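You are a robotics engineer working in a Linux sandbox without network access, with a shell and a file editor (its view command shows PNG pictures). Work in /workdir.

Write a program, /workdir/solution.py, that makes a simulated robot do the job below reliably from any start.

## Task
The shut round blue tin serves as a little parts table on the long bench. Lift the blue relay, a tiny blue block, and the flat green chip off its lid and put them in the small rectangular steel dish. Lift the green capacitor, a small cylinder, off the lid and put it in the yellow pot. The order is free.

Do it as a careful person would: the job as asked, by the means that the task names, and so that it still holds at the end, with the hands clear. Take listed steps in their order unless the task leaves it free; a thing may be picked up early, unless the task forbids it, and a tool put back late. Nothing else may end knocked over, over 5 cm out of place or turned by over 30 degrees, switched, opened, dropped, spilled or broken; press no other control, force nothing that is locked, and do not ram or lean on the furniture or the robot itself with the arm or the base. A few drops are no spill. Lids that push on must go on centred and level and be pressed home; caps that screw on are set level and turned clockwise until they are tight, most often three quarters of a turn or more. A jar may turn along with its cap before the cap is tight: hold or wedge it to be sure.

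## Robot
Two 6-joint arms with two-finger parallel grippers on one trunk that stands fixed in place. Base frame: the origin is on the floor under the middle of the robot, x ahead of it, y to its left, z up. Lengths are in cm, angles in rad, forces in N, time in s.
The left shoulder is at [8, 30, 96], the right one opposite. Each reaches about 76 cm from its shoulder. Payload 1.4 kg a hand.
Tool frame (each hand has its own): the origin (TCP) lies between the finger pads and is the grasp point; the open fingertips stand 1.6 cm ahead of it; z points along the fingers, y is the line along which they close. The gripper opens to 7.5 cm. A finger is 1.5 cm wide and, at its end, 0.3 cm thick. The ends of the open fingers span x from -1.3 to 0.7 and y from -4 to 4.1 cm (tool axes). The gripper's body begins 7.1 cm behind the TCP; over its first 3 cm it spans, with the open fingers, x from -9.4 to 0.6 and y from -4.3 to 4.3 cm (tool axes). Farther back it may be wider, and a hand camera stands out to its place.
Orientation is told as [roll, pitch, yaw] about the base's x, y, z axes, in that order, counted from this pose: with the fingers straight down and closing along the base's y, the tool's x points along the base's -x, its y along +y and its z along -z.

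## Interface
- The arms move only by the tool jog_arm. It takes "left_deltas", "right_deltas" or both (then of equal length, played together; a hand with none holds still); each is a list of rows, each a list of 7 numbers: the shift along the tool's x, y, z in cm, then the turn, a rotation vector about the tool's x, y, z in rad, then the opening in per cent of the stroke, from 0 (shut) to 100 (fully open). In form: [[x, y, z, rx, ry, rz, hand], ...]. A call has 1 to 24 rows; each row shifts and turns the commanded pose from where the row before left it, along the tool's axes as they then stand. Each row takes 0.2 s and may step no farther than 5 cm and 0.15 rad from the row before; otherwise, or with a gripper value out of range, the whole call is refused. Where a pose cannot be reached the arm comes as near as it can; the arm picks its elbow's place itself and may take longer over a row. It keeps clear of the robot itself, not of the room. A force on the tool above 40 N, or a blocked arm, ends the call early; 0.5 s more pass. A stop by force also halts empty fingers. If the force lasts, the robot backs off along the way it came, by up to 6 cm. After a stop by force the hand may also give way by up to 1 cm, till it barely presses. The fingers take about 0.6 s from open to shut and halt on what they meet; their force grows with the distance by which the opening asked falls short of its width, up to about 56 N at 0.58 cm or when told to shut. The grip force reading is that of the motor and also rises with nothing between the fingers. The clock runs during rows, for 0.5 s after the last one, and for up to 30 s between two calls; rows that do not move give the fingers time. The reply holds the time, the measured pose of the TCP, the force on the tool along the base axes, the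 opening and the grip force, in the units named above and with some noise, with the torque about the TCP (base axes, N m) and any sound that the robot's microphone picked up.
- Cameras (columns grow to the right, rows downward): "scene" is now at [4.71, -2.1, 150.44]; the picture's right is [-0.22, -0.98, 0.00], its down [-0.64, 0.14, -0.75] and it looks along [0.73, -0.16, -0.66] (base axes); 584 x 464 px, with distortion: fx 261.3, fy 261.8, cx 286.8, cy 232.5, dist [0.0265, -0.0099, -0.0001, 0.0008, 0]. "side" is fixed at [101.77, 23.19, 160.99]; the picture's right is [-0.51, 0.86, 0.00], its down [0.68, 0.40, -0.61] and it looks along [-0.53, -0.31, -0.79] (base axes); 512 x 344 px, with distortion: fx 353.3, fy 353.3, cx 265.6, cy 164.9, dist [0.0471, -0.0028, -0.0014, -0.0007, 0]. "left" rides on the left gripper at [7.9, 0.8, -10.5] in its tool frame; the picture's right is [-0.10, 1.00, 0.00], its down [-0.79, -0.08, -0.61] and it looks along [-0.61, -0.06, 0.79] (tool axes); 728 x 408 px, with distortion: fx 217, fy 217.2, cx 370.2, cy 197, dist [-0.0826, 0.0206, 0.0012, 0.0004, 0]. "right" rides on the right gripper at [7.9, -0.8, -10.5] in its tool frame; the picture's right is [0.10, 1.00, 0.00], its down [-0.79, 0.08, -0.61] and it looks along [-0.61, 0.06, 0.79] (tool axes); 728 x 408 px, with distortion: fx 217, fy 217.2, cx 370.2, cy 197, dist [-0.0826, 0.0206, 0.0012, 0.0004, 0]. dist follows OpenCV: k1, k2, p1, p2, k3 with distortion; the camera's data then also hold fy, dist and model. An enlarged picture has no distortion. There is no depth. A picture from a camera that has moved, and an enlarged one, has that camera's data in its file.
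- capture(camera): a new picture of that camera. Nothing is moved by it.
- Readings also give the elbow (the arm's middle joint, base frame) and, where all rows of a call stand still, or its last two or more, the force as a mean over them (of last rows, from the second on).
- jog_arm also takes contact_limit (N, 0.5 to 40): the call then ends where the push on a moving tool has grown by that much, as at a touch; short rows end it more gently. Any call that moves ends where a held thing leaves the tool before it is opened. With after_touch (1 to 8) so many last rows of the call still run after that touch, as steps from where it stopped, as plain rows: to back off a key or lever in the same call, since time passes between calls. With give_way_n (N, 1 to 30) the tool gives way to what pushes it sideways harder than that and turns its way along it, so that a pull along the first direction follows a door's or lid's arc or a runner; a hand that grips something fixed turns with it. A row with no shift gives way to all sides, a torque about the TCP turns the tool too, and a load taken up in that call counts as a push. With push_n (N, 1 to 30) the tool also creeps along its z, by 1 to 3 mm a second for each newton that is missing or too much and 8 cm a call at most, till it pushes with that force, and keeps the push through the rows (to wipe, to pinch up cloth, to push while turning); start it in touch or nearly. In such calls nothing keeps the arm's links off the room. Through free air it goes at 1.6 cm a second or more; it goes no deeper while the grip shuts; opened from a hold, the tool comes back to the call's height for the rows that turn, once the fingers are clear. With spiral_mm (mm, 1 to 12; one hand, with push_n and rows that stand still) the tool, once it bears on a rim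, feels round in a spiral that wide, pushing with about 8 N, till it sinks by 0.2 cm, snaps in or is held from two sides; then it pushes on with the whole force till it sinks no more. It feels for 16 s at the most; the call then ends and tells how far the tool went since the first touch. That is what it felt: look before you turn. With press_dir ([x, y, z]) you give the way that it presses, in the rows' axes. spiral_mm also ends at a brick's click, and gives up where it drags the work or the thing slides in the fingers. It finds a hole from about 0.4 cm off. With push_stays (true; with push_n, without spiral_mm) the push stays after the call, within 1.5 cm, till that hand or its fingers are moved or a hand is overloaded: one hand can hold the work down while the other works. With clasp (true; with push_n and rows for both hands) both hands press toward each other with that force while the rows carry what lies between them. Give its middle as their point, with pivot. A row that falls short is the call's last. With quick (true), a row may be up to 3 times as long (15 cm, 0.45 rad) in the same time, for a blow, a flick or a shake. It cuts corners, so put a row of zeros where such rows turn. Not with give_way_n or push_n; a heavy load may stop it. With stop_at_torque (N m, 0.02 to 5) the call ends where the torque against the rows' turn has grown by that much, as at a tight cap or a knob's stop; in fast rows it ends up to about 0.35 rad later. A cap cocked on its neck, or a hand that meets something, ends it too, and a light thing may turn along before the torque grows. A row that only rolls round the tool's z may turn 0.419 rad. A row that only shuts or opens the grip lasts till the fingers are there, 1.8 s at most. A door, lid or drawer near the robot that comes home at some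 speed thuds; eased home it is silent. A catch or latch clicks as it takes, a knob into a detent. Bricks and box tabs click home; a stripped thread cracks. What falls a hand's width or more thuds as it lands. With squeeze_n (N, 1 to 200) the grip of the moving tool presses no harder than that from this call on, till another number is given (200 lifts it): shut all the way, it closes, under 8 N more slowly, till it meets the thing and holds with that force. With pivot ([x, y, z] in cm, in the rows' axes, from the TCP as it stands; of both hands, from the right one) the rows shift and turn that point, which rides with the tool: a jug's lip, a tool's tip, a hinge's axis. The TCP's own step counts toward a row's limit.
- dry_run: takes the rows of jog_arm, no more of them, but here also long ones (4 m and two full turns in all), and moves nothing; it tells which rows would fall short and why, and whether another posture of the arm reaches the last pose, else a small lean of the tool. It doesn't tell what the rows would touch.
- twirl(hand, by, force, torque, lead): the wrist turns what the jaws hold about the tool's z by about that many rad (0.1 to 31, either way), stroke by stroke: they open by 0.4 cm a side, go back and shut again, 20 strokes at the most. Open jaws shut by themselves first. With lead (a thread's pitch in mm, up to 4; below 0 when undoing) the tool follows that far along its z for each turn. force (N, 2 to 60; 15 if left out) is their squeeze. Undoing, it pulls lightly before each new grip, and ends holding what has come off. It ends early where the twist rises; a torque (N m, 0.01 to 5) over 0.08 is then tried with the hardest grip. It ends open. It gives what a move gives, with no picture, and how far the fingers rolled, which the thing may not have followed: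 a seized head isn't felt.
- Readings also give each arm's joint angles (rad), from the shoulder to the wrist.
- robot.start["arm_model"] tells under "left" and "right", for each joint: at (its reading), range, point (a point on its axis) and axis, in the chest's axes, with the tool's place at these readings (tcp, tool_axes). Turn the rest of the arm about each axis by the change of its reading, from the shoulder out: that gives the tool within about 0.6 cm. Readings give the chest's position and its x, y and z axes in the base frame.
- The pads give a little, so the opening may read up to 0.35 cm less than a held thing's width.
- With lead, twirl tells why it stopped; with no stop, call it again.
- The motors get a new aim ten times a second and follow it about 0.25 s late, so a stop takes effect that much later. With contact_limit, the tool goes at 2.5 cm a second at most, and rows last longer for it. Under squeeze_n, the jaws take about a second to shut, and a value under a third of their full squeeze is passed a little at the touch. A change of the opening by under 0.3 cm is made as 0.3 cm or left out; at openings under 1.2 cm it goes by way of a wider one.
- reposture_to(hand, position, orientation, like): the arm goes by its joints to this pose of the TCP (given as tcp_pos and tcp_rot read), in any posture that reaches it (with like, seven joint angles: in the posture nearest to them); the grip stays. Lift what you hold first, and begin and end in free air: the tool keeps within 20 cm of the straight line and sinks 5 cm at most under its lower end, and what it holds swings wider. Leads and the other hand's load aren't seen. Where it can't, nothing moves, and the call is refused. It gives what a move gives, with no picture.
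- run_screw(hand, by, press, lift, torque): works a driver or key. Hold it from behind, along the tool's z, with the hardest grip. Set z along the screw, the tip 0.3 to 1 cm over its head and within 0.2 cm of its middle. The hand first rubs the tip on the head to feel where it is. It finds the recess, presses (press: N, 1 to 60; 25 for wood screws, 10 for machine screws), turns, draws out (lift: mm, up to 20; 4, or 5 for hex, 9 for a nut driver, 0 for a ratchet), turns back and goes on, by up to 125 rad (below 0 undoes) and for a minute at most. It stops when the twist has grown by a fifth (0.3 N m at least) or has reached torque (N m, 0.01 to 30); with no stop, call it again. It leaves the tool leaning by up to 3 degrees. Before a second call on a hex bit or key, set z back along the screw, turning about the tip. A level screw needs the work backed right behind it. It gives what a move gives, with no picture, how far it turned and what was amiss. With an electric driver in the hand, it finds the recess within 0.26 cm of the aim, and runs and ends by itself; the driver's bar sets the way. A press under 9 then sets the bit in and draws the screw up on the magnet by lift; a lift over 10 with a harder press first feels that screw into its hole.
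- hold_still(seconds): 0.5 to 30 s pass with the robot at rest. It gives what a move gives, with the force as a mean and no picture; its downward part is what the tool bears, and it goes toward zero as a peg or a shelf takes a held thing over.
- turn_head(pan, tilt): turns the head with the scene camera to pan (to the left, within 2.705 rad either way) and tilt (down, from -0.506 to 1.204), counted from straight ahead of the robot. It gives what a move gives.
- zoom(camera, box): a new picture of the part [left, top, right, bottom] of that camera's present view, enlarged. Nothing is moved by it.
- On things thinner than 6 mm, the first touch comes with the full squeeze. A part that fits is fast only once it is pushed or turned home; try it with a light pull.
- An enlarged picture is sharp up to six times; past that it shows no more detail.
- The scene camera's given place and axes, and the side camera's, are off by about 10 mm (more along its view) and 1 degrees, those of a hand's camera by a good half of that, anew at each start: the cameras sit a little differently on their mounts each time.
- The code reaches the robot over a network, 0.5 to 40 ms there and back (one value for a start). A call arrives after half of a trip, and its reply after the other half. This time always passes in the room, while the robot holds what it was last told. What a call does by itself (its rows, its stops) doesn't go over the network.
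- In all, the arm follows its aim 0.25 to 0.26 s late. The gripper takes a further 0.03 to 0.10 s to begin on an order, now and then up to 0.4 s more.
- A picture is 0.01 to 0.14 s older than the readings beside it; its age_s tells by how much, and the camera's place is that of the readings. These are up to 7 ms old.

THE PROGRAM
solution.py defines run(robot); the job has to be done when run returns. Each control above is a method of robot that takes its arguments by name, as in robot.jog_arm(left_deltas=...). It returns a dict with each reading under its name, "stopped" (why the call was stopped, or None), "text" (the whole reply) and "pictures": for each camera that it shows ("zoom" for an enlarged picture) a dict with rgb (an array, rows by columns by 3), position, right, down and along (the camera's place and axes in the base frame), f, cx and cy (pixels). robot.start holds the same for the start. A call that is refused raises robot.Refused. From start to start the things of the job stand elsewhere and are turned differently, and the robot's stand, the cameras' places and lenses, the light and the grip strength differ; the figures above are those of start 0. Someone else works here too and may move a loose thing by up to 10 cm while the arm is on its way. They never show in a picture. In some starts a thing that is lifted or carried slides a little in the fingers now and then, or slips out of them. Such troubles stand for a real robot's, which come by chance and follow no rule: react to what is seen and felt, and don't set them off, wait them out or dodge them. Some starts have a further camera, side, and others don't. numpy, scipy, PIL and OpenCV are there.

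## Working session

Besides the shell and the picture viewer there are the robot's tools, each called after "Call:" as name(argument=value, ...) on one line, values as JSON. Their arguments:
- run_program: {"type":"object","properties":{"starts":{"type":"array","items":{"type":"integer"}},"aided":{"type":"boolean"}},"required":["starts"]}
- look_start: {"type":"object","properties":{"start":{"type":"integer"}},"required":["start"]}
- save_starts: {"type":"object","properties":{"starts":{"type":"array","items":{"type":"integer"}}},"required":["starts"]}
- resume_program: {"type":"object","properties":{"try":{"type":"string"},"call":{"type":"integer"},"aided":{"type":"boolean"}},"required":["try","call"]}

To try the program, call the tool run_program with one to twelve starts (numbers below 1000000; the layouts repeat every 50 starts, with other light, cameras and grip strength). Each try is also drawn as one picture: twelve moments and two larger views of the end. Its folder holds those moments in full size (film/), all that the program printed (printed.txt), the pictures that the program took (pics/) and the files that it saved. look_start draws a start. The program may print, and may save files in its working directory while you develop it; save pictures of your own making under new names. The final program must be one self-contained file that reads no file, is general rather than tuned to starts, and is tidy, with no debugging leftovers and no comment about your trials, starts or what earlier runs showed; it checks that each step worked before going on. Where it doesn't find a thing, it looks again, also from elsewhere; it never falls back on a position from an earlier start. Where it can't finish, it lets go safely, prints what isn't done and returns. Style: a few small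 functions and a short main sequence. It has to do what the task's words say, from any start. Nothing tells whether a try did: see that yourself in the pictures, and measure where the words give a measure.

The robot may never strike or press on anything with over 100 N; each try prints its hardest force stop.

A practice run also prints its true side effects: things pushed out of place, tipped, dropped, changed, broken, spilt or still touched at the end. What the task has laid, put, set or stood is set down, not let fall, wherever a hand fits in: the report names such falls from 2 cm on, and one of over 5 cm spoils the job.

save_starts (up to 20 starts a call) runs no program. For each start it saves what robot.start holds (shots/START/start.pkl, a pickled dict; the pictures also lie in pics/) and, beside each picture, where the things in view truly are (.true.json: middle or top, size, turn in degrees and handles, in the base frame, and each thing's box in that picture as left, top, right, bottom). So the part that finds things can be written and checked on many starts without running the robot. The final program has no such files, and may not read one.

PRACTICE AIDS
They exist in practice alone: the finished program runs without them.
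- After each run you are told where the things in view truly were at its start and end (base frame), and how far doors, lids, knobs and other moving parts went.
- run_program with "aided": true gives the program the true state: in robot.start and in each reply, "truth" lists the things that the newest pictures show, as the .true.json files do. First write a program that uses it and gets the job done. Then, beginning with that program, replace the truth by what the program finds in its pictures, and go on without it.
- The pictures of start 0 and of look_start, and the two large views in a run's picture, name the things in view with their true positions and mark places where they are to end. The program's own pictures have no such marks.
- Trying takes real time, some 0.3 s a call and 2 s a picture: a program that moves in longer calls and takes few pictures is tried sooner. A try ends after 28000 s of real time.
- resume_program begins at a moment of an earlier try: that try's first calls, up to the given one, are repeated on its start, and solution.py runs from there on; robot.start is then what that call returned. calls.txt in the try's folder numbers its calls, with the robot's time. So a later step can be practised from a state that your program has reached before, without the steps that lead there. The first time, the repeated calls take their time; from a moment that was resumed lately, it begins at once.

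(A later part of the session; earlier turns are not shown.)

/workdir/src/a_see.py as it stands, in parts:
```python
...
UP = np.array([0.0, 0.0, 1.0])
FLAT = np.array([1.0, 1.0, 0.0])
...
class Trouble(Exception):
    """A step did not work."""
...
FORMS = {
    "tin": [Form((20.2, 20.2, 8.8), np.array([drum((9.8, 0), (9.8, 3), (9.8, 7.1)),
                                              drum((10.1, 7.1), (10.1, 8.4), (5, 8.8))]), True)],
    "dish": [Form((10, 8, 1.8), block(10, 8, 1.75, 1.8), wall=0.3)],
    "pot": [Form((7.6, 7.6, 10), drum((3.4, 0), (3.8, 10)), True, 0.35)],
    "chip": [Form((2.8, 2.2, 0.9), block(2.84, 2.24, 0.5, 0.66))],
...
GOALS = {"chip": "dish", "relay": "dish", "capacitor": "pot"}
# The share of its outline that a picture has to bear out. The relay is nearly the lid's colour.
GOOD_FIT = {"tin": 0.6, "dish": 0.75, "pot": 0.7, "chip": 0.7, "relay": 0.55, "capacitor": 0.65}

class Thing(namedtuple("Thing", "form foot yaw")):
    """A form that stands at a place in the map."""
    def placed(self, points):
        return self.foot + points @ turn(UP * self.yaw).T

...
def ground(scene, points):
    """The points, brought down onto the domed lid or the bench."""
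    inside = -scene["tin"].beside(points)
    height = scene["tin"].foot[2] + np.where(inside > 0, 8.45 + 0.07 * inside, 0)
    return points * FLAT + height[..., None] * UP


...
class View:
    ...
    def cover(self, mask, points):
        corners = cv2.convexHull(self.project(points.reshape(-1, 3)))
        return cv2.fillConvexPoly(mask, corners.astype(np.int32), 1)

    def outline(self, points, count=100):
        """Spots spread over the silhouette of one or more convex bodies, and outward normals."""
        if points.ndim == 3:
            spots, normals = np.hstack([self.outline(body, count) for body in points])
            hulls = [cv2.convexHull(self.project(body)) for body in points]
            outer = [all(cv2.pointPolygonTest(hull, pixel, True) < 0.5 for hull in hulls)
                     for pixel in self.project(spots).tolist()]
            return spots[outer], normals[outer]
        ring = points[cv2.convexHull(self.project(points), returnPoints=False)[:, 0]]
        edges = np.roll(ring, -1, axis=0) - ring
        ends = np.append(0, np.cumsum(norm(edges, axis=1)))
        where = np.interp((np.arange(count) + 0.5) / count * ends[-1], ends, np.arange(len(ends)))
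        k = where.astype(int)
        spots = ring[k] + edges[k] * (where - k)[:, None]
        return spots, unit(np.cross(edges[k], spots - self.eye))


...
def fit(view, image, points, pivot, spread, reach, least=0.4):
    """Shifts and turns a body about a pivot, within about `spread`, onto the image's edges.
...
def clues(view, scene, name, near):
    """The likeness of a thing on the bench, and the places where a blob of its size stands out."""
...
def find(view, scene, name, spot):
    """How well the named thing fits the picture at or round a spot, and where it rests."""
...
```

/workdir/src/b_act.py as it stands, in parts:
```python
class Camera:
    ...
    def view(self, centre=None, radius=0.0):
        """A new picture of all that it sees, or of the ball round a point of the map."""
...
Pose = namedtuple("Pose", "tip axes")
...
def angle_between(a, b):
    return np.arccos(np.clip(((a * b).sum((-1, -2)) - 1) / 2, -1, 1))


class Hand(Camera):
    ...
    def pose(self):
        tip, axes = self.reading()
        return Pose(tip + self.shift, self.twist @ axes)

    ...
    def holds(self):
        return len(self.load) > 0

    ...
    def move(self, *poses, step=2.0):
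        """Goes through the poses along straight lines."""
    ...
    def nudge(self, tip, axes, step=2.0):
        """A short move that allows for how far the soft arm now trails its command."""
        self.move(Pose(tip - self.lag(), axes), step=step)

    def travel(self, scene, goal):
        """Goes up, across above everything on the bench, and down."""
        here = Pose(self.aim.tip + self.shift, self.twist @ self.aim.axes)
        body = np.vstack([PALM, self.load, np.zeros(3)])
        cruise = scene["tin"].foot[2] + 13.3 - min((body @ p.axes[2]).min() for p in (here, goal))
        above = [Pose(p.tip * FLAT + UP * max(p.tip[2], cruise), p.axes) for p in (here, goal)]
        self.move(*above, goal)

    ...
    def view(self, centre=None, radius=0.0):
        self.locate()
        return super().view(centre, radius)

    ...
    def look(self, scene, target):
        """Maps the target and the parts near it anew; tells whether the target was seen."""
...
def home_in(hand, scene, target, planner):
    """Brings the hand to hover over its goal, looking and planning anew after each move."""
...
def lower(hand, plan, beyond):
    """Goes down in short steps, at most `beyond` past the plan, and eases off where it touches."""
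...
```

```bash
cd /workdir && cat src/b_act.py && cat src/z_dev.py && cat mk.sh
```

```text
class Camera:
    """One of the robot's cameras, which takes enlarged pictures."""

    def __init__(self, robot, name):
        self.robot, self.name = robot, name
        self.frame = View(robot.start["pictures"][name])

    def view(self, centre=None, radius=0.0):
        """A new picture of all that it sees, or of the ball round a point of the map."""
        size = np.array(self.frame.rgb.shape[1::-1])
        low, high = size * 0, size
        if centre is not None:
            half = max(self.frame.f * radius / norm(centre - self.frame.eye), size.min() / 12)
            middle = self.frame.project(centre).clip(half / 2, size - half / 2)
            low, high = np.maximum(middle - half, 0), np.minimum(middle + half, size)
        reply = self.robot.zoom(camera=self.name, box=[float(v) for v in (*low, *high)])
        return self.locate(View(reply["pictures"]["zoom"]))

    def locate(self, view):
        self.frame.eye, self.frame.axes = view.eye, view.axes
        return view

    def seek(self, wide, scene, name):
        """Looks closely where a thing was, then at likely spots of a wide picture, and maps it."""
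        size = FORMS[name][0].size
        known = [scene[name].foot] if name in scene else []
        for spot in known + clues(wide, scene, name, scene["tin"].foot)[1]:
            if unit(wide.eye - spot)[2] > 0.3:      # a grazing view tells too little
                view = self.view(spot + UP * size[2] / 2, max(size) + 1.5)
                view.doubt = wide.doubt
                score, thing = find(view, scene, name, spot)
                if score > GOOD_FIT[name]:
                    scene[name] = thing
                    return True
        return False


# ---------------------------------------------------------------- the hands

Pose = namedtuple("Pose", "tip axes")
# A finger's sections in tool axes (z, x of its back, thickness), and the rest of the hand.
FINGER = np.array([(-7.1, -9.4, 2.6), (-5.5, -9.4, 2.4), (-0.7, -2.8, 0.6), (1.6, -0.6, 0.3)])
PALM = np.array([*product((-9.4, -6, -2.5, 1.5), (-5, -2.5, 0, 2.5, 5), (-7.1, -10)),
                 *product((4, 6.5, 9), (-2, 0, 2), (-9.7,)),
                 *product((10.2,), (-2, 0, 2), (-11.3,))]) - TIP
NOTHING = np.zeros((0, 3))


def finger(side, gap):
    """Points on the left (1) or right (-1) finger, from the tip."""
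    levels = [*np.arange(1.6, -3, -0.6), -3.5, -4.5, -5.5, -7.1]
    return np.array([(x, side * (gap / 2 + y), z) for z in levels
                     for x in np.linspace(0.6, np.interp(z, FINGER[:, 0], FINGER[:, 1]), 4)
                     for y in (0, np.interp(z, FINGER[:, 0], FINGER[:, 2]))]) - TIP


def orientation(heading, tilt):
    """Tool axes with the fingers leaning by `tilt` from straight down toward `heading`."""
    return Rotation.from_euler("ZY", np.stack([heading, -tilt], -1)).as_matrix() @ DOWN


def angle_between(a, b):
    return np.arccos(np.clip(((a * b).sum((-1, -2)) - 1) / 2, -1, 1))


class Hand(Camera):
    """An arm with its gripper and camera. Poses are those of the fingertips in the map."""

    def __init__(self, robot, side):
        super().__init__(robot, side)
        self.reply, self.opening, self.load = robot.start, 7.5, NOTHING
        self.shift, self.twist = np.zeros(3), np.eye(3)     # from the readings to the map
        self.aim = tip, axes = self.reading()
        self.mount = Pose(axes.T @ (self.frame.eye - tip), axes.T @ self.frame.axes)
        model = robot.start["arm_model"][side]
        joints = np.array(model["point"]) + robot.start["chest position"]
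        roll = np.array(model["axis"][6])
        wrist = joints[6] + roll * ((joints[5] - joints[6]) @ roll)
        self.shoulder = np.append(joints[0, :2], joints[1, 2])
        self.links = norm(np.diff([self.shoulder, *joints[[1, 3, 4]], wrist], axis=0), axis=1)
        self.wrist = axes.T @ (wrist - tip)
        self.outward = np.sign(self.shoulder[1])

    def reading(self):
        axes = Rotation.from_euler("xyz", self.reply[self.name + "_tcp_rot"]).as_matrix() @ DOWN
        return Pose(self.reply[self.name + "_tcp_pos"] + axes @ TIP, axes)

    def pose(self):
        tip, axes = self.reading()
        return Pose(tip + self.shift, self.twist @ axes)

    def gap(self):
        return self.reply[self.name + "_finger_gap"]

    def holds(self):
        return len(self.load) > 0

    def slack(self, tips, axes):
        """How far poses lie within the arm's stretch and the range of its wrist."""
        offset, upper, fore, neck = self.links
        axes = self.twist.T @ axes
        wrist = tips - self.shift + axes @ self.wrist - self.shoulder
        out = unit(wrist * FLAT)
        pitch = np.arctan2(axes[:, 2, 2], (axes[:, :, 2] * out).sum(1))
        far = (wrist * out).sum(1) - offset - neck * np.cos(pitch)
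        high = wrist[:, 2] - neck * np.sin(pitch)
        span = np.hypot(far, high)
        elbow = np.arccos(np.clip((span ** 2 + fore ** 2 - upper ** 2) / (2 * span * fore), -1, 1))
        bend = np.arctan2(high, far) - elbow - pitch
        unrolled = out * np.sin(pitch)[:, None] - UP * np.cos(pitch)[:, None]
        roll = np.arccos(np.clip((axes[:, :, 0] * unrolled).sum(1), -1, 1))
        return np.min([upper + fore - span, 15 * (1.75 - bend), 15 * (2.05 - roll)], axis=0)

    def jog(self, rows, **options):
        for first in range(0, len(rows), 24):
            deltas = [[*map(float, row), self.opening / 0.075] for row in rows[first:first + 24]]
            self.reply = self.robot.jog_arm(**{self.name + "_deltas": deltas}, **options)
            fault = self.reply["stopped"] or "out of reach" * ("out of reach" in self.reply["text"])
            if fault:
                self.aim = self.reading()
            if self.holds() and self.gap() < 0.6:
                self.load, fault = NOTHING, "it slipped out of the fingers"
            if fault:
                raise Trouble(fault)

    def grip(self, opening):
        self.opening, self.load = opening, NOTHING
        self.jog([np.zeros(6)], squeeze_n=12)

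    def move(self, *poses, step=2.0):
        """Goes through the poses along straight lines."""
        rows = []
        for tip, axes in poses:
            start, goal = self.aim, Pose(tip - self.shift, self.twist.T @ axes)
            swing = Rotation.from_matrix(start.axes.T @ goal.axes).as_rotvec()
            count = int(max(norm(goal.tip - start.tip) / step, norm(swing) / 0.08)) + 1
            for share in np.linspace(0, 1, count + 1)[1:]:
                to = Pose(start.tip + share * (goal.tip - start.tip), start.axes @ turn(share * swing))
                stride = self.aim.axes.T @ (to.tip - to.axes @ TIP - self.aim.tip) + TIP
                rows.append(np.append(stride, swing / count))
                self.aim = to
        self.jog(rows)

    def lag(self):
        return self.reading().tip - self.aim.tip

    def nudge(self, tip, axes, step=2.0):
        """A short move that allows for how far the soft arm now trails its command."""
        self.move(Pose(tip - self.lag(), axes), step=step)

    def travel(self, scene, goal):
        """Goes up, across above everything on the bench, and down."""
        here = Pose(self.aim.tip + self.shift, self.twist @ self.aim.axes)
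        body = np.vstack([PALM, self.load, np.zeros(3)])
        cruise = scene["tin"].foot[2] + 13.3 - min((body @ p.axes[2]).min() for p in (here, goal))
        above = [Pose(p.tip * FLAT + UP * max(p.tip[2], cruise), p.axes) for p in (here, goal)]
        self.move(*above, goal)

    def parked(self):
        tip = self.shoulder + (28, 4.5 * self.outward, 6)
        return Pose(tip + self.shift, self.twist @ orientation(0.14 * self.outward, 0.35))

    def locate(self, view=None):
        """Sets a picture's camera where the hand is, and masks the fingers and their load."""
        tip, axes = self.pose()
        self.frame.eye, self.frame.axes = tip + axes @ self.mount.tip, axes @ self.mount.axes
        if view:
            view.eye, view.axes = self.frame.eye, self.frame.axes
            for part in filter(len, (finger(1, self.gap()), finger(-1, self.gap()), self.load)):
                view.cover(view.hidden, tip + part @ axes.T)
            view.hidden = cv2.dilate(view.hidden, np.ones((5, 5)))
        return view

    def view(self, centre=None, radius=0.0):
        self.locate()
        return super().view(centre, radius)

    def calibrate(self):
        """Finds the fingertips in the hand's own camera, against a light background."""
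        self.opening = 5.0
        for heading, tilt in product((-0.35, -0.6, -0.1), (0.95, 0.7)):
            self.move(Pose(self.shoulder + (34, 0, 8), orientation(heading * self.outward, tilt)))
            tip, axes = self.pose()
            view = self.view(tip, 3.3)
            grey = view.rgb.mean(2)
            dark = cv2.morphologyEx(np.uint8(grey < 0.4 * np.percentile(grey, 75)),
                                    cv2.MORPH_OPEN, np.ones((5, 5)))
            shapes = [b[:, 0] for b in blobs(dark) if b[:, 0, 1].max() == len(dark) - 1][:2]
            rays = [view.ray(s[s[:, 1] <= s[:, 1].min() + 1].mean(0) - (0, 1.5))
                    for s in sorted(shapes, key=lambda s: s[:, 0].mean())]
            if len(rays) == 2:
                depths, miss = np.linalg.lstsq(np.column_stack([-rays[0], rays[1]]),
                                               axes[:, 1] * (self.gap() + 0.3), rcond=None)[:2]
                eye = -axes.T @ (depths @ rays) / 2
                if miss[0] < 0.15 ** 2 and norm(eye - self.mount.tip) < 3.5:
                    self.mount = Pose(eye, self.mount.axes)
                    return
        raise Trouble(f"the {self.name} camera doesn't make out its fingertips")

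    def survey(self, scene):
        """A wide picture, from which the hand finds its own place if it shows the tin."""
        tin, view = scene["tin"], self.view()
        shift, twist, score = fit(view, likeness(view, "tin", tin.foot), tin.placed(tin.form.points),
                                  self.pose().tip, [1.5, 1.5, 1.5, 0.06, 0.06, 0.001], 4)
        view.doubt = 1.0
        if score > GOOD_FIT["tin"]:
            self.shift, self.twist = self.shift - shift @ turn(twist), turn(-twist) @ self.twist
            view.doubt = 0.25
        return self.locate(view)

    def look(self, scene, target):
        """Maps the target and the parts near it anew; tells whether the target was seen."""
        wide = self.survey(scene)
        seen = wide.doubt < 1 if target == "tin" else self.seek(wide, scene, target)
        for name in GOALS:
            if name != target and name in scene and norm(scene[name].foot - scene[target].foot) < 13:
                self.seek(wide, scene, name)
        return seen


# ---------------------------------------------------------------- planning

TILTS = np.radians(np.arange(10, 63, 4))
HEADINGS = np.radians(np.arange(-150, 151, 10))
Plan = namedtuple("Plan", "tip axes opening merit")


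def clearance(scene, tips, axes, body):
    """The least distance from the hand to anything but the ground that its fingers come down on."""
    points = tips[:, None] + body @ axes.transpose(0, 2, 1)
    lifted = points.copy()
    touching = norm(body, axis=-1) < 6
    lifted[..., 2] = np.maximum(points[..., 2], np.where(touching, tips[:, 2:] + 2, 0))
    things = [t for name, t in scene.items() if name != "tin"] + [scene["tin"]._replace(form=KNOB)]
    return np.min([*(thing.distance(points) for thing in things), scene["tin"].distance(lifted),
                   lifted[..., 2] - scene["tin"].foot[2]], axis=(0, 2))


def best_plan(hand, scene, tips, axes, openings, costs):
    """Of many poses, the one that is within reach, has most room and is least trouble; or None."""
    cruise = tips * FLAT + UP * (scene["tin"].foot[2] + 14)
    slack = np.minimum(hand.slack(tips, axes), hand.slack(cruise, axes))
    here = hand.pose()
    merits = (0.15 * np.minimum(slack, 2.5) - costs - 0.6 * abs(np.arccos(-axes[:, 2, 2]) - 0.4)
              - 0.5 * angle_between(axes, here.axes) - 0.05 * norm(tips - here.tip, axis=1))
    plans = []
    for opening in np.unique(openings):
        body = np.vstack([finger(1, opening), finger(-1, opening), PALM, hand.load])
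        ks = np.flatnonzero((openings == opening) & (slack > 1.2))
        ks = ks[np.argsort(-merits[ks])[:2000]]
        for k, room in zip(ks, clearance(scene, tips[ks], axes[ks], body)):
            if room > 0.25:
                plans.append(Plan(tips[k], axes[k], opening, merits[k] + 3 * min(room, 1.0)))
    return max(plans, key=lambda plan: plan.merit, default=None)


def plan_grasp(hand, scene, name):
    """Fingertips on the ground to both sides of the part, the pads across its middle."""
    part = scene[name]
    width = part.form.size[1]
    period = np.pi / 2 if name == "chip" else np.pi
    turns = HEADINGS if part.form.round else [k * period + skew for k in range(round(2 * np.pi / period))
                                              for skew in (0, -0.2, 0.2, -0.4, 0.4)]
    turns, tilts, openings = np.array(list(product(turns, TILTS, width + np.array([1, 1.5, 2, 2.6])))).T
    skews = abs((turns + period / 2) % period - period / 2) * (not part.form.round)
    axes = orientation(part.yaw + turns, tilts)
    tips = part.foot + unit(axes[:, :, 2] * FLAT) * (1.2 * tilts[:, None] - 1)
    return best_plan(hand, scene, tips, axes, openings, 2.5 * skews + 0.1 * openings)


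def plan_release(hand, scene, target):
    """Where to let go: at one end of the dish, down in the pot's mouth, or on the lid."""
    if target == "dish":
        spots = [((x, y, 0.3), 0.3 * abs(abs(x) - 2.2) + 0.1 * abs(y))
                 for x, y in product((-2.7, -2.2, -1.6, 1.6, 2.2, 2.7), (-1, 0, 1))]
    elif target == "pot":
        out = unit((scene["pot"].foot - hand.shoulder) * FLAT)
        spots = [(out * ahead + UP * (9 - dip), 0.2 * ahead - 0.3 * dip)
                 for ahead, dip in product((0, 0.6, 1.2), range(-1, 5))]
    else:
        spots = [((x, y, 8.8), 0.1 * x) for x, y in product((-6, -3), (-5, -2.5, 0, 2.5, 5))]
    k, headings, tilts = np.array(list(product(range(len(spots)), HEADINGS, TILTS))).T
    places, costs = (np.array(column, float)[k.astype(int)] for column in zip(*spots))
    axes = orientation(headings, tilts)
    held = np.vstack([hand.load, np.zeros(3)]) @ axes.transpose(0, 2, 1)
    tips = scene[target].placed(places) - held.mean(1) * FLAT - held[..., 2:].min(1) * UP
    costs += abs(headings) * (target == "tin")
    opening = hand.gap() + 0.8 if hand.holds() else 3.0
    return best_plan(hand, scene, tips, axes, np.full(len(tips), opening), costs)


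# ---------------------------------------------------------------- the job

def home_in(hand, scene, target, planner):
    """Brings the hand to hover over its goal, looking and planning anew after each move."""
    for step in range(8):
        plan, here, thing = planner(hand, scene, target), hand.pose(), scene[target]
        if plan is None:
            raise Trouble(f"the {hand.name} hand has no clear way to the {target}")
        hover = plan.tip * FLAT + UP * max(thing.foot[2] + thing.form.size[2] + 1.5 + 2 * hand.holds(),
                                           plan.tip[2] + 8.5 - plan.axes[2] @ hand.mount.tip)
        miss, swing = norm((hover - here.tip) * FLAT), angle_between(plan.axes, here.axes)
        if not hand.holds():
            hand.opening = plan.opening
        if step > 1 and miss < 0.6 and swing < 0.08:
            return plan
        if step == 0:
            back = 3 * unit(plan.axes[:, 2] * FLAT)
            hand.travel(scene, Pose(hover * FLAT - back + UP * (scene["tin"].foot[2] + 16), plan.axes))
        elif step == 1 or miss > 1.2 or swing > 0.25:
            hand.travel(scene, Pose(hover, plan.axes))
        else:
            hand.nudge(hover, plan.axes)
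        if not hand.look(scene, target):
            raise Trouble(f"the {target} is not where it was")
    raise Trouble(f"the {hand.name} hand doesn't settle over the {target}")


def lower(hand, plan, beyond):
    """Goes down in short steps, at most `beyond` past the plan, and eases off where it touches."""
    while (height := hand.pose().tip[2] - plan.tip[2]) > 0.3 - beyond:
        drop = np.clip(height - 0.2, 0.5, 1.2)
        hand.nudge(plan.tip + UP * (height - drop), plan.axes, step=0.4)
        if hand.lag()[2] > 1.25 and hand.pose().tip[2] > plan.tip[2] + height - 0.4 * drop:
            hand.move(Pose(hand.pose().tip - hand.lag() * FLAT - 0.5 * UP, plan.axes))
            return


def pick(hand, scene, name):
    """Closes the fingers on a part; starts over if they don't get round its middle."""
    for _ in range(3):
        plan = home_in(hand, scene, name, plan_grasp)
        aimed = scene[name].foot - plan.tip
        hand.grip(plan.opening)
        lower(hand, plan, 2.0)
        hand.seek(hand.survey(scene), scene, name)
        (tip, axes), part = hand.pose(), scene[name]
        length, width, height = part.form.size
        if norm((part.foot - tip - aimed) * FLAT) < 0.7 and tip[2] < part.foot[2] + 0.6:
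            hand.grip(0)
            if width - 0.22 < hand.gap() < length + 0.4:
                corners = scene.pop(name).placed(block(length, width, 0, height))
                hand.load = (corners - tip) @ axes - (0, (part.foot - tip) @ axes[:, 1], 0)
                return
            hand.grip(plan.opening)
    raise Trouble(f"the fingers don't get round the {name}")


def put(hand, scene, name, target):
    """Sets the held part down, or lets it go as deep in the pot as the hand fits."""
    plan = home_in(hand, scene, target, plan_release)
    lower(hand, plan, 0.0 if target == "pot" else 2.0)
    if hand.pose().tip[2] > plan.tip[2] + 1.3:
        raise Trouble(f"something is in the way at the {target}")
    hand.grip(plan.opening)
    scene[name] = Thing(FORMS[name][0], scene["pot"].foot if target == "pot" else plan.tip, 0.0)


def transfer(hand, scene, name):
    """Takes one part to its goal; failing that, sets it down on the lid."""
    goal = GOALS[name]
    for step, *target in [(pick,), (put, goal), (put, goal), (put, "tin"), (put, "tin")]:
        try:
            step(hand, scene, name, *target)
        except Trouble as why:
            print(f"{name}: {why}")
        if not hand.holds():
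            break
    hand.travel(scene, hand.parked())


def is_done(scene, name):
    return name in scene and scene[GOALS[name]].beside(scene[name].foot) < -0.6


def map_vessels(head, scene):
    """Finds the tin, the dish and the pot; gives a wide picture of them."""
    for pan in (0.0, 0.45, -0.45):
        head.robot.turn_head(pan=pan, tilt=0.88)
        tin = find_tin(head.view())
        wide = tin and head.view(tin.foot + (5, 0, 0), 35)
        if tin and (tin := find_tin(wide)):
            scene["tin"] = tin
            if head.seek(wide, scene, "dish") and head.seek(wide, scene, "pot"):
                return wide
    raise Trouble("the tin, the dish and the pot are not all in sight")


def map_bench(head, hands, scene):
    """Brings the whole map up to date. A part that the head misses is sought with the hands."""
    wide = map_vessels(head, scene)
    missing = [name for name in GOALS if not head.seek(wide, scene, name)]
    if "capacitor" in missing and is_done(scene, "capacitor"):      # the pot hides it
        missing.remove("capacitor")
    for hand in hands:
        if missing:
            lookout = scene["tin"].foot + (-3, 19 * hand.outward, 24)
            hand.travel(scene, Pose(lookout, orientation(-0.5 * hand.outward, 0.4)))
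            wide = hand.survey(scene)
            missing = [name for name in missing if not hand.seek(wide, scene, name)]
            hand.travel(scene, hand.parked())
    for name in missing:
        scene.pop(name, None)


def next_move(hands, scene, tries):
    """A part still to be moved and a hand that can take it, best one that also reaches its goal."""
    moves = []
    for hand, name in product(hands, GOALS):
        plan = name in scene and not is_done(scene, name) and plan_grasp(hand, scene, name)
        if plan and tries[name] < 4:
            onward = plan_release(hand, scene, GOALS[name])
            merit = plan.merit + (onward.merit if onward else -10) - 2 * tries[name]
            moves.append((merit - 2 * list(GOALS).index(name), hand, name))
    return max(moves, key=lambda move: move[0])[1:] if moves else None


def run(robot):
    head, hands = Camera(robot, "scene"), [Hand(robot, "left"), Hand(robot, "right")]
    scene, tries = {}, dict.fromkeys(GOALS, 0)
    try:
        for hand in hands:
            hand.calibrate()
            hand.move(hand.parked())
        map_bench(head, hands, scene)
        while move := next_move(hands, scene, tries):
            hand, name = move
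            tries[name] += 1
            transfer(hand, scene, name)
            map_bench(head, hands, scene)
    except (Trouble, robot.Refused) as why:
        print("Stopped:", why)
    left = [name for name in GOALS if not is_done(scene, name)]
    print("Not done: " + ", ".join(left) if left else "All three parts are in place.")


# ================= development harness =================
import pickle as _pk, time as _tm, builtins as _bi
np.set_printoptions(precision=2, suppress=True, linewidth=200)
_LOG, _TXT, _H = [], [], []
def _p(*a): _TXT.append(' '.join(map(str, a)))
def print(*a): _bi.print(f'#{_R.n}', *a); _p('>>>', *a)
_TN = {'tin': 'biscuit tin', 'dish': 'screw dish', 'pot': 'yellow pot', 'chip': 'memory chip', 'relay': 'relay', 'capacitor': 'bulged capacitor'}
def _ser(t): return None if t is None else ([f.size for fs in FORMS.values() for f in fs].index(t.form.size), t.foot.copy(), float(t.yaw))
class _Proxy:
    def __init__(s, r): s.r = r; s.start = r.start; s.Refused = r.Refused; s.n = 0; s.truth = {}; s.shown = {}; s.note(r.start)
    def note(s, rep):
        for t in rep.get('truth', []):
            if t['name'] in _TN.values():
                o = s.shown.setdefault(t['name'], t)
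                if norm(np.subtract(o['centre'], t['centre'])) > 0.25 and not (_H and _H[0].holds() and t['name'] not in ('biscuit tin', 'screw dish', 'yellow pot') and norm(np.subtract(t['centre'], _H[0].pose().tip)) < 4.5): _p(f'      TRUTH #{s.n}', t['name'], o['centre'], '->', t['centre'], 'yaw', t['yaw'], 'tilt', t['tilt']); s.shown[t['name']] = t
                s.truth[t['name']] = t
    def __getattr__(s, k):
        def f(**a):
            rep = getattr(s.r, k)(**a); s.n += 1; s.note(rep)
            if k == 'zoom': s.pic = rep['pictures']['zoom']
            if rep.get('stopped') or 'reach' in rep.get('text', ''): _p('   !! call', s.n, k, rep.get('stopped'), [l for l in rep['text'].split('\n') if 'reach' in l or 'sound' in l.lower()])
            elif k == 'jog_arm' and any(w in rep['text'] for w in ('thud', 'click', 'heard', 'microph')): _p('   !! call', s.n, [l for l in rep['text'].split('\n') if any(w in l for w in ('thud', 'click', 'heard', 'microph'))])
            return rep
        return f
_view = Camera.view
def _v(self, *a):
    v = _view(self, *a); v.n = _R.n; v.pic = _R.pic['rgb']; return v
Camera.view = _v
def _entry(view, scene):
    if not hasattr(view, 'log'):
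        view.log = dict(n=view.n, jpg=cv2.imencode('.png', view.pic[:, :, ::-1])[1], eye=view.eye.copy(), axes=view.axes.copy(), f=view.f, middle=view.middle, hidden=np.packbits(view.hidden), doubt=view.doubt,
                        scene={k: _ser(t) for k, t in scene.items()}, fits={}, truth=dict(_R.truth))
        _LOG.append(view.log)
    return view.log
_find = find
def find(view, scene, name, spot):
    r = _find(view, scene, name, spot); e = _entry(view, scene)
    e['fits'][name] = (r[0], _ser(r[1])); e['spot'] = spot
    return r
_seek = Camera.seek
def _s(self, wide, scene, name):
    _entry(wide, scene); k = len(_LOG); old = scene.get(name); ok = _seek(self, wide, scene, name); t = scene.get(name)
    _p(f'      seek {name}', ' '.join(f"#{l['n']}:{l['fits'][name][0]:.2f}" for l in _LOG[k:]), 'NOT FOUND' if not ok else
       f'foot {t.foot} dz {(t.foot - ground(scene, t.foot))[2]:.2f} yaw {np.degrees(t.yaw):.0f} h {t.form.size[2]}' + (f' MOVED {norm(t.foot - old.foot):.1f}' if old and norm(t.foot - old.foot) > 0.8 else ''))
    return ok
Camera.seek = _s
_fit = fit
def fit(*a):
    global _last
    _last = _fit(*a); return _last
_sv = Hand.survey
def _l(self, scene):
    v = _sv(self, scene); _entry(v, scene)['fits']['tin'] = (_last[2], _ser(scene['tin']))
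    _p(f'   #{_R.n} level {_last[2]:.2f} tip', self.pose().tip, 'lag', self.lag(), 'shift', self.shift, 'tw', np.degrees(Rotation.from_matrix(self.twist).as_rotvec())[:2], 'gap %.2f' % self.gap())
    return v
Hand.survey = _l
_home = home_in
def home_in(hand, scene, target, planner):
    def pl(h, s, t):
        t0 = _tm.process_time(); p = planner(h, s, t)
        if p:
            body = np.vstack([finger(1, p.opening), finger(-1, p.opening), PALM, h.load])
            _p('      plan', p.tip, 'head %.0f tilt %.0f open %.1f room %.2f slack %.1f (%.1fs)' % (np.degrees(np.arctan2(p.axes[1, 2], p.axes[0, 2])), np.degrees(np.arccos(-p.axes[2, 2])), p.opening, clearance(s, p.tip[None], p.axes[None], body)[0], h.slack(p.tip[None], p.axes[None])[0], _tm.process_time() - t0))
        return p
    _p(' home_in', hand.name, target)
    return _home(hand, scene, target, pl)
_lower = lower
def lower(hand, plan, *a):
    j = hand.jog; rec = []
    def jj(rows, **o):
        j(rows, **o); rec.append((hand.pose().tip - plan.tip, hand.lag()[2], hand.reply[hand.name + '_ft_force'][2]))
    hand.jog = jj
    try: return _lower(hand, plan, *a)
    finally:
        del hand.jog
        if rec: _p(f'      lower #{_R.n}:', ' '.join(f'{d[2]:.2f}/{l:.2f}' for d, l, f in rec), 'end', rec[-1][0], 'Fmax %.1f' % max(f for d, l, f in rec))
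_grip = Hand.grip
def _g(self, o):
    _H[:] = [self]; t = self.pose().tip; _grip(self, o); _p(f'   #{_R.n} grip {o:.2f} -> gap {self.gap():.2f} force', self.reply[self.name + '_grasp_force'], 'tip moved', self.pose().tip - t)
Hand.grip = _g
_cal = Hand.calibrate
def _c(self):
    m = self.mount.tip; n = _R.n; _cal(self); _p('calibrated', self.name, self.mount.tip - m, 'calls', _R.n - n)
Hand.calibrate = _c
_map = map_bench
def map_bench(head, hands, scene):
    _p(f'#{_R.n} MAP'); _map(head, hands, scene); _p('      tin', scene['tin'].foot)
_run = run
def run(robot):
    global _R
    _R = _Proxy(robot); t0 = _tm.process_time()
    try: _run(_R)
    finally:
        _pk.dump(_LOG, open('views.pkl', 'wb')); print('cpu %.0f s' % (_tm.process_time() - t0)); open('log.txt', 'w').write('\n'.join(_TXT) + '\n')
#!/bin/sh
cd /workdir; if [ "$1" = final ]; then cat src/a_see.py src/b_act.py > solution.py; else cat src/a_see.py src/b_act.py src/z_dev.py > solution.py; fi; python -c "import solution"; wc -l solution.py
```

```bash
cd /workdir && cat t11.py && cat vl.py && ls && ls runs 2>/dev/null | tail -30
```

```text
exec(open('vw.py').read().split("if __name__")[0])
from multiprocessing import Pool
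name=sys.argv[1]; runs=sorted(r[5:] for a in sys.argv[2:] for r in glob.glob('runs/'+a))
def true_foot(l,sc,name):
    t=l['truth'].get(TN[name]); tin=l['truth'][TN['tin']]
    if name!='capacitor' and 'dish' in sc and t['centre'][2]<82: return ground(sc,sc['dish'].foot+np.array(t['centre'])-l['truth'][TN['dish']]['centre'])
    return ground(sc,sc['tin'].foot+np.array(t['centre'])-np.array(tin['centre']))
def job(run):
  out=[]
  for l in load(run):
    if name not in l['fits']: continue
    v,sc=mkview(l); c=true_foot(l,sc,name)
    s,t=find(v,sc,name,l['spot'])
    if t is None: continue
    m=v.cover(np.zeros_like(v.hidden),t.placed(t.form.points))>0
    im=clues(v,sc,name,l['spot'])[0]
    fill=np.mean(im[m&np.isfinite(im)]>0.1) if (m&np.isfinite(im)).any() else 0
    out.append((run,l['n'],name,norm((l['spot']-c)*FLAT)<2.5,s,norm((t.foot-c)*FLAT),t.form.size[2],l['fits'][name][0],(t.form.size,t.foot,t.yaw),fill,c[2]-sc['tin'].foot[2]>5,l['eye'][2]>140))
  return out
with Pool(2) as P: res=sum(P.map(job,runs,1),[])
pickle.dump(res,open('v/res.pkl','wb'))
f=lambda r:f'{r[0].split("start")[1]}#{r[1]}:{r[4]:.2f}/{r[9]:.2f}'
for lid in (1,0):
  for head in (1,0):
    T=[r for r in res if r[3] and r[5]<1.3 and r[10]==lid and r[11]==head]
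    if T: print('lid' if lid else 'off','head' if head else 'hand',len(T),'score',np.percentile([r[4] for r in T],[0,5,25,50,90]),'was',np.percentile([r[7] for r in T],[0,5,25,50,90]),'fill',np.percentile([r[9] for r in T],[0,5,50]),'other form',sum(r[6]!=FORMS[name][0].size[2] for r in T),'\n    low',*[f(r) for r in T if r[4]<GOOD_FIT[name]+0.05])
print('false',*[f(r)+f'({r[5]:.1f})' for r in sorted(res,key=lambda r:-r[4]) if r[5]>=1.3 and r[4]>0.35])
print('missed',*[f(r) for r in res if r[3] and r[5]>=1.3])
exec(open('/workdir/vw.py').read().split("if __name__")[0])
ims=[];name=sys.argv[1]
for a in sys.argv[2:]:
    if 'start' in a: L=load(a);run=a;continue
    l=[l for l in L if l['n']==int(a)][0];v,sc=mkview(l);im,_=clues(v,sc,name,l['spot']);s,t=find(v,sc,name,l['spot'])
    p=(t.foot if t and s>0.3 else l['spot'])+UP*FORMS[name][0].size[2]/2
    c=v.project(p);h=int((max(FORMS[name][0].size)*0.7+1)*v.f/norm(p-v.eye));k=140/h
    def crop(a):
        a=cv2.warpAffine(a,np.float32([[k,0,140-k*c[0]],[0,k,140-k*c[1]]]),(280,280))
        if t: cv2.polylines(a,[(((cv2.convexHull(v.project(t.placed(t.form.points)))-c)*k+140)*16).astype(np.int32)],True,(0,0,255),1,cv2.LINE_AA,4)
        return a
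    A=crop(np.ascontiguousarray(v.raw[:,:,::-1]));cv2.putText(A,f'{run.split("start")[1]}#{a} {s:.2f}',(3,16),0,0.55,(0,255,255),2)
    ims.append(np.vstack([A,crop(cv2.cvtColor(np.uint8(np.nan_to_num(im/max(1,np.nanmax(im)),nan=0.3).clip(0,1)*240),cv2.COLOR_GRAY2BGR))]))
sheet(ims,min(6,len(ims)),'/workdir/v/a.png')
ana1.py
ana2.py
base.py
collect.py
crop.py
geo.py
kin.py
mk.sh
mont.py
multi.py
pics
runs
shots
show.py
solution.py
src
src_009
start0
survey.py
t1.py
t10.py
t11.py
t2.py
t3.py
t4.py
t5.py
t6.py
t7.py
t8.py
t9.py
trk.py
v
vl.py
vr.py
vw.py
005_start3
006_start3
007_start15
007_start4
008_start0
008_start10
008_start11
008_start12
008_start13
008_start16
008_start4
008_start5
008_start8
008_start9
009_start0
009_start11
010_start0
010_start11
011_start1
011_start10
011_start12
011_start13
011_start2
011_start3
011_start4
011_start5
011_start6
011_start7
011_start8
011_start9
```

```bash
cd /workdir && python - <<'EOF'
import re
p='src/a_see.py'; s=open(p).read()
old=s[s.index('def find(view, scene, name, spot):'):]
new='''def find(view, scene, name, spot):
    """How well the named thing fits the picture at or round a spot, and where it rests."""
    (image, feet), width = clues(view, scene, name, spot), FORMS[name][0].size[1]
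    tries = []
    for foot, (rank, form) in product([spot, *feet], enumerate(FORMS[name])):
        for yaw in [0] if form.round else np.arange(0, 3, np.pi / 6):
            spread = [width, width, view.doubt, 0.05, 0.05, 0.001 if form.round else 0.5]
            shift, twist, score = fit(view, image, Thing(form, foot, yaw).placed(form.points), foot,
                                      spread, 0.45 * width, 0.5 if name == "pot" else 0.75)
            thing = Thing(form, foot + shift, yaw + twist[2])
            if score > 0.3 and abs(ground(scene, thing.foot) - foot)[2] < 1:
                if name in GOALS:
                    score *= min(1, view.share_inside(image, thing.placed(form.points)) / 0.9) ** 2
                tries.append((score - 0.15 * (rank > 0), score, thing))
    return max(tries, key=lambda t: t[0], default=(0, 0, None))[1:]
'''
s=s.replace(old,new)
s=s.replace('''    def outline(self, points, count=100):''','''    def share_inside(self, image, points):
        """The share of a body's silhouette, as far as it is in sight, that the image marks."""
        inside = image[self.cover(np.zeros_like(self.hidden), points) > 0]
        return (inside > 0.1).sum() / max(np.isfinite(inside).sum(), 1)

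    def outline(self, points, count=100):''')
s=s.replace('"chip": 0.7, "relay": 0.55, "capacitor": 0.65}','"chip": 0.6, "relay": 0.5, "capacitor": 0.62}')
open(p,'w').write(s)
p='src/b_act.py'; s=open(p).read()
old=s[s.index('def home_in('):s.index('def lower(')]
new='''def home_in(hand, scene, target, planner):
    """Brings the hand to hover over its goal, looking and planning anew after each move."""
    for step in range(8):
        plan, here, thing = planner(hand, scene, target), hand.pose(), scene[target]
        if plan is None:
            raise Trouble(f"the {hand.name} hand has no clear way to the {target}")
        above = max(thing.form.size[2] + 1.5 + 2 * hand.holds(), 8.5 - plan.axes[2] @ hand.mount.tip)
        hover = plan.tip * FLAT + UP * max(thing.foot[2] + above, plan.tip[2] + 1)
        miss, swing = norm((hover - here.tip) * FLAT), angle_between(plan.axes, here.axes)
        if not hand.holds():
            hand.opening = plan.opening
        if step > 1 and miss < 0.3 * min(step, 4) and swing < 0.05 * step:
            return plan
        if step == 0:
            rise = scene["tin"].foot[2] + 16 - plan.tip[2]
            hand.travel(scene, Pose(plan.tip + plan.axes[:, 2] * rise / plan.axes[2, 2], plan.axes))
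        elif step == 1 or miss > 1.2 or swing > 0.25:
            hand.travel(scene, Pose(hover, plan.axes))
        else:
            hand.nudge(hover, plan.axes)
        if not hand.look(scene, target):
            raise Trouble(f"the {target} is not where it was")
    raise Trouble(f"the {hand.name} hand doesn't settle over the {target}")


'''
s=s.replace(old,new)
s=s.replace("- 0.5 * angle_between(axes, here.axes) - 0.05 * norm(tips - here.tip, axis=1))","- 0.8 * angle_between(axes, here.axes) - 0.08 * norm(tips - here.tip, axis=1))")
open(p,'w').write(s)
EOF
./mk.sh; for n in chip relay capacitor; do echo == $n; python t11.py $n '01[01]_start*'; done
```

```text
801 solution.py
== chip
lid head 26 score [0.79 0.79 0.85 0.89 0.93] was [0.79 0.79 0.85 0.89 0.93] fill [0.98 0.99 1.  ] other form 0 
    low
lid hand 77 score [0.68 0.84 0.94 0.95 0.96] was [0.15 0.37 0.9  0.94 0.96] fill [0.93 0.96 0.99] other form 0 
    low
off head 45 score [0.65 0.68 0.77 0.82 0.89] was [0.65 0.68 0.77 0.82 0.89] fill [0.94 0.95 0.99] other form 0 
    low 1#109:0.65/0.94
off hand 26 score [0.33 0.41 0.76 0.85 0.95] was [0.33 0.41 0.85 0.93 0.97] fill [0.97 0.98 1.  ] other form 0 
    low 4#408:0.34/0.98 4#415:0.33/0.98 6#89:0.61/1.00 6#90:0.59/1.00 6#99:0.64/1.00
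false 1#154:0.82/1.00(2.4) 10#87:0.48/0.74(15.5)
missed 1#154:0.82/1.00
== relay
lid head 35 score [0.7  0.78 0.82 0.84 0.89] was [0.7  0.78 0.82 0.84 0.89] fill [1. 1. 1.] other form 1 
    low
lid hand 94 score [0.67 0.75 0.8  0.86 0.91] was [0.67 0.75 0.8  0.86 0.91] fill [0.94 0.98 1.  ] other form 0 
    low
off head 35 score [0.73 0.75 0.81 0.87 0.92] was [0.42 0.44 0.65 0.73 0.87] fill [0.95 0.97 1.  ] other form 1 
    low
off hand 19 score [0.53 0.54 0.64 0.68 0.76] was [0.39 0.42 0.56 0.63 0.74] fill [0.98 0.98 0.99] other form 0 
    low 7#117:0.54/0.99 7#176:0.53/0.99
false
missed
== capacitor
lid head 51 score [0.73 0.78 0.81 0.84 0.9 ] was [0.74 0.79 0.82 0.85 0.9 ] fill [0.91 0.91 0.93] other form 0 
    low
lid hand 130 score [0.16 0.68 0.88 0.91 0.94] was [0.35 0.69 0.88 0.91 0.94] fill [0.61 0.95 0.97] other form 0 
    low 0#29:0.58/0.99 4#57:0.65/0.99 4#58:0.64/0.98 5#123:0.63/0.96 5#124:0.16/0.61
false 5#122:0.43/0.86(3.9)
missed 5#122:0.43/0.86
```

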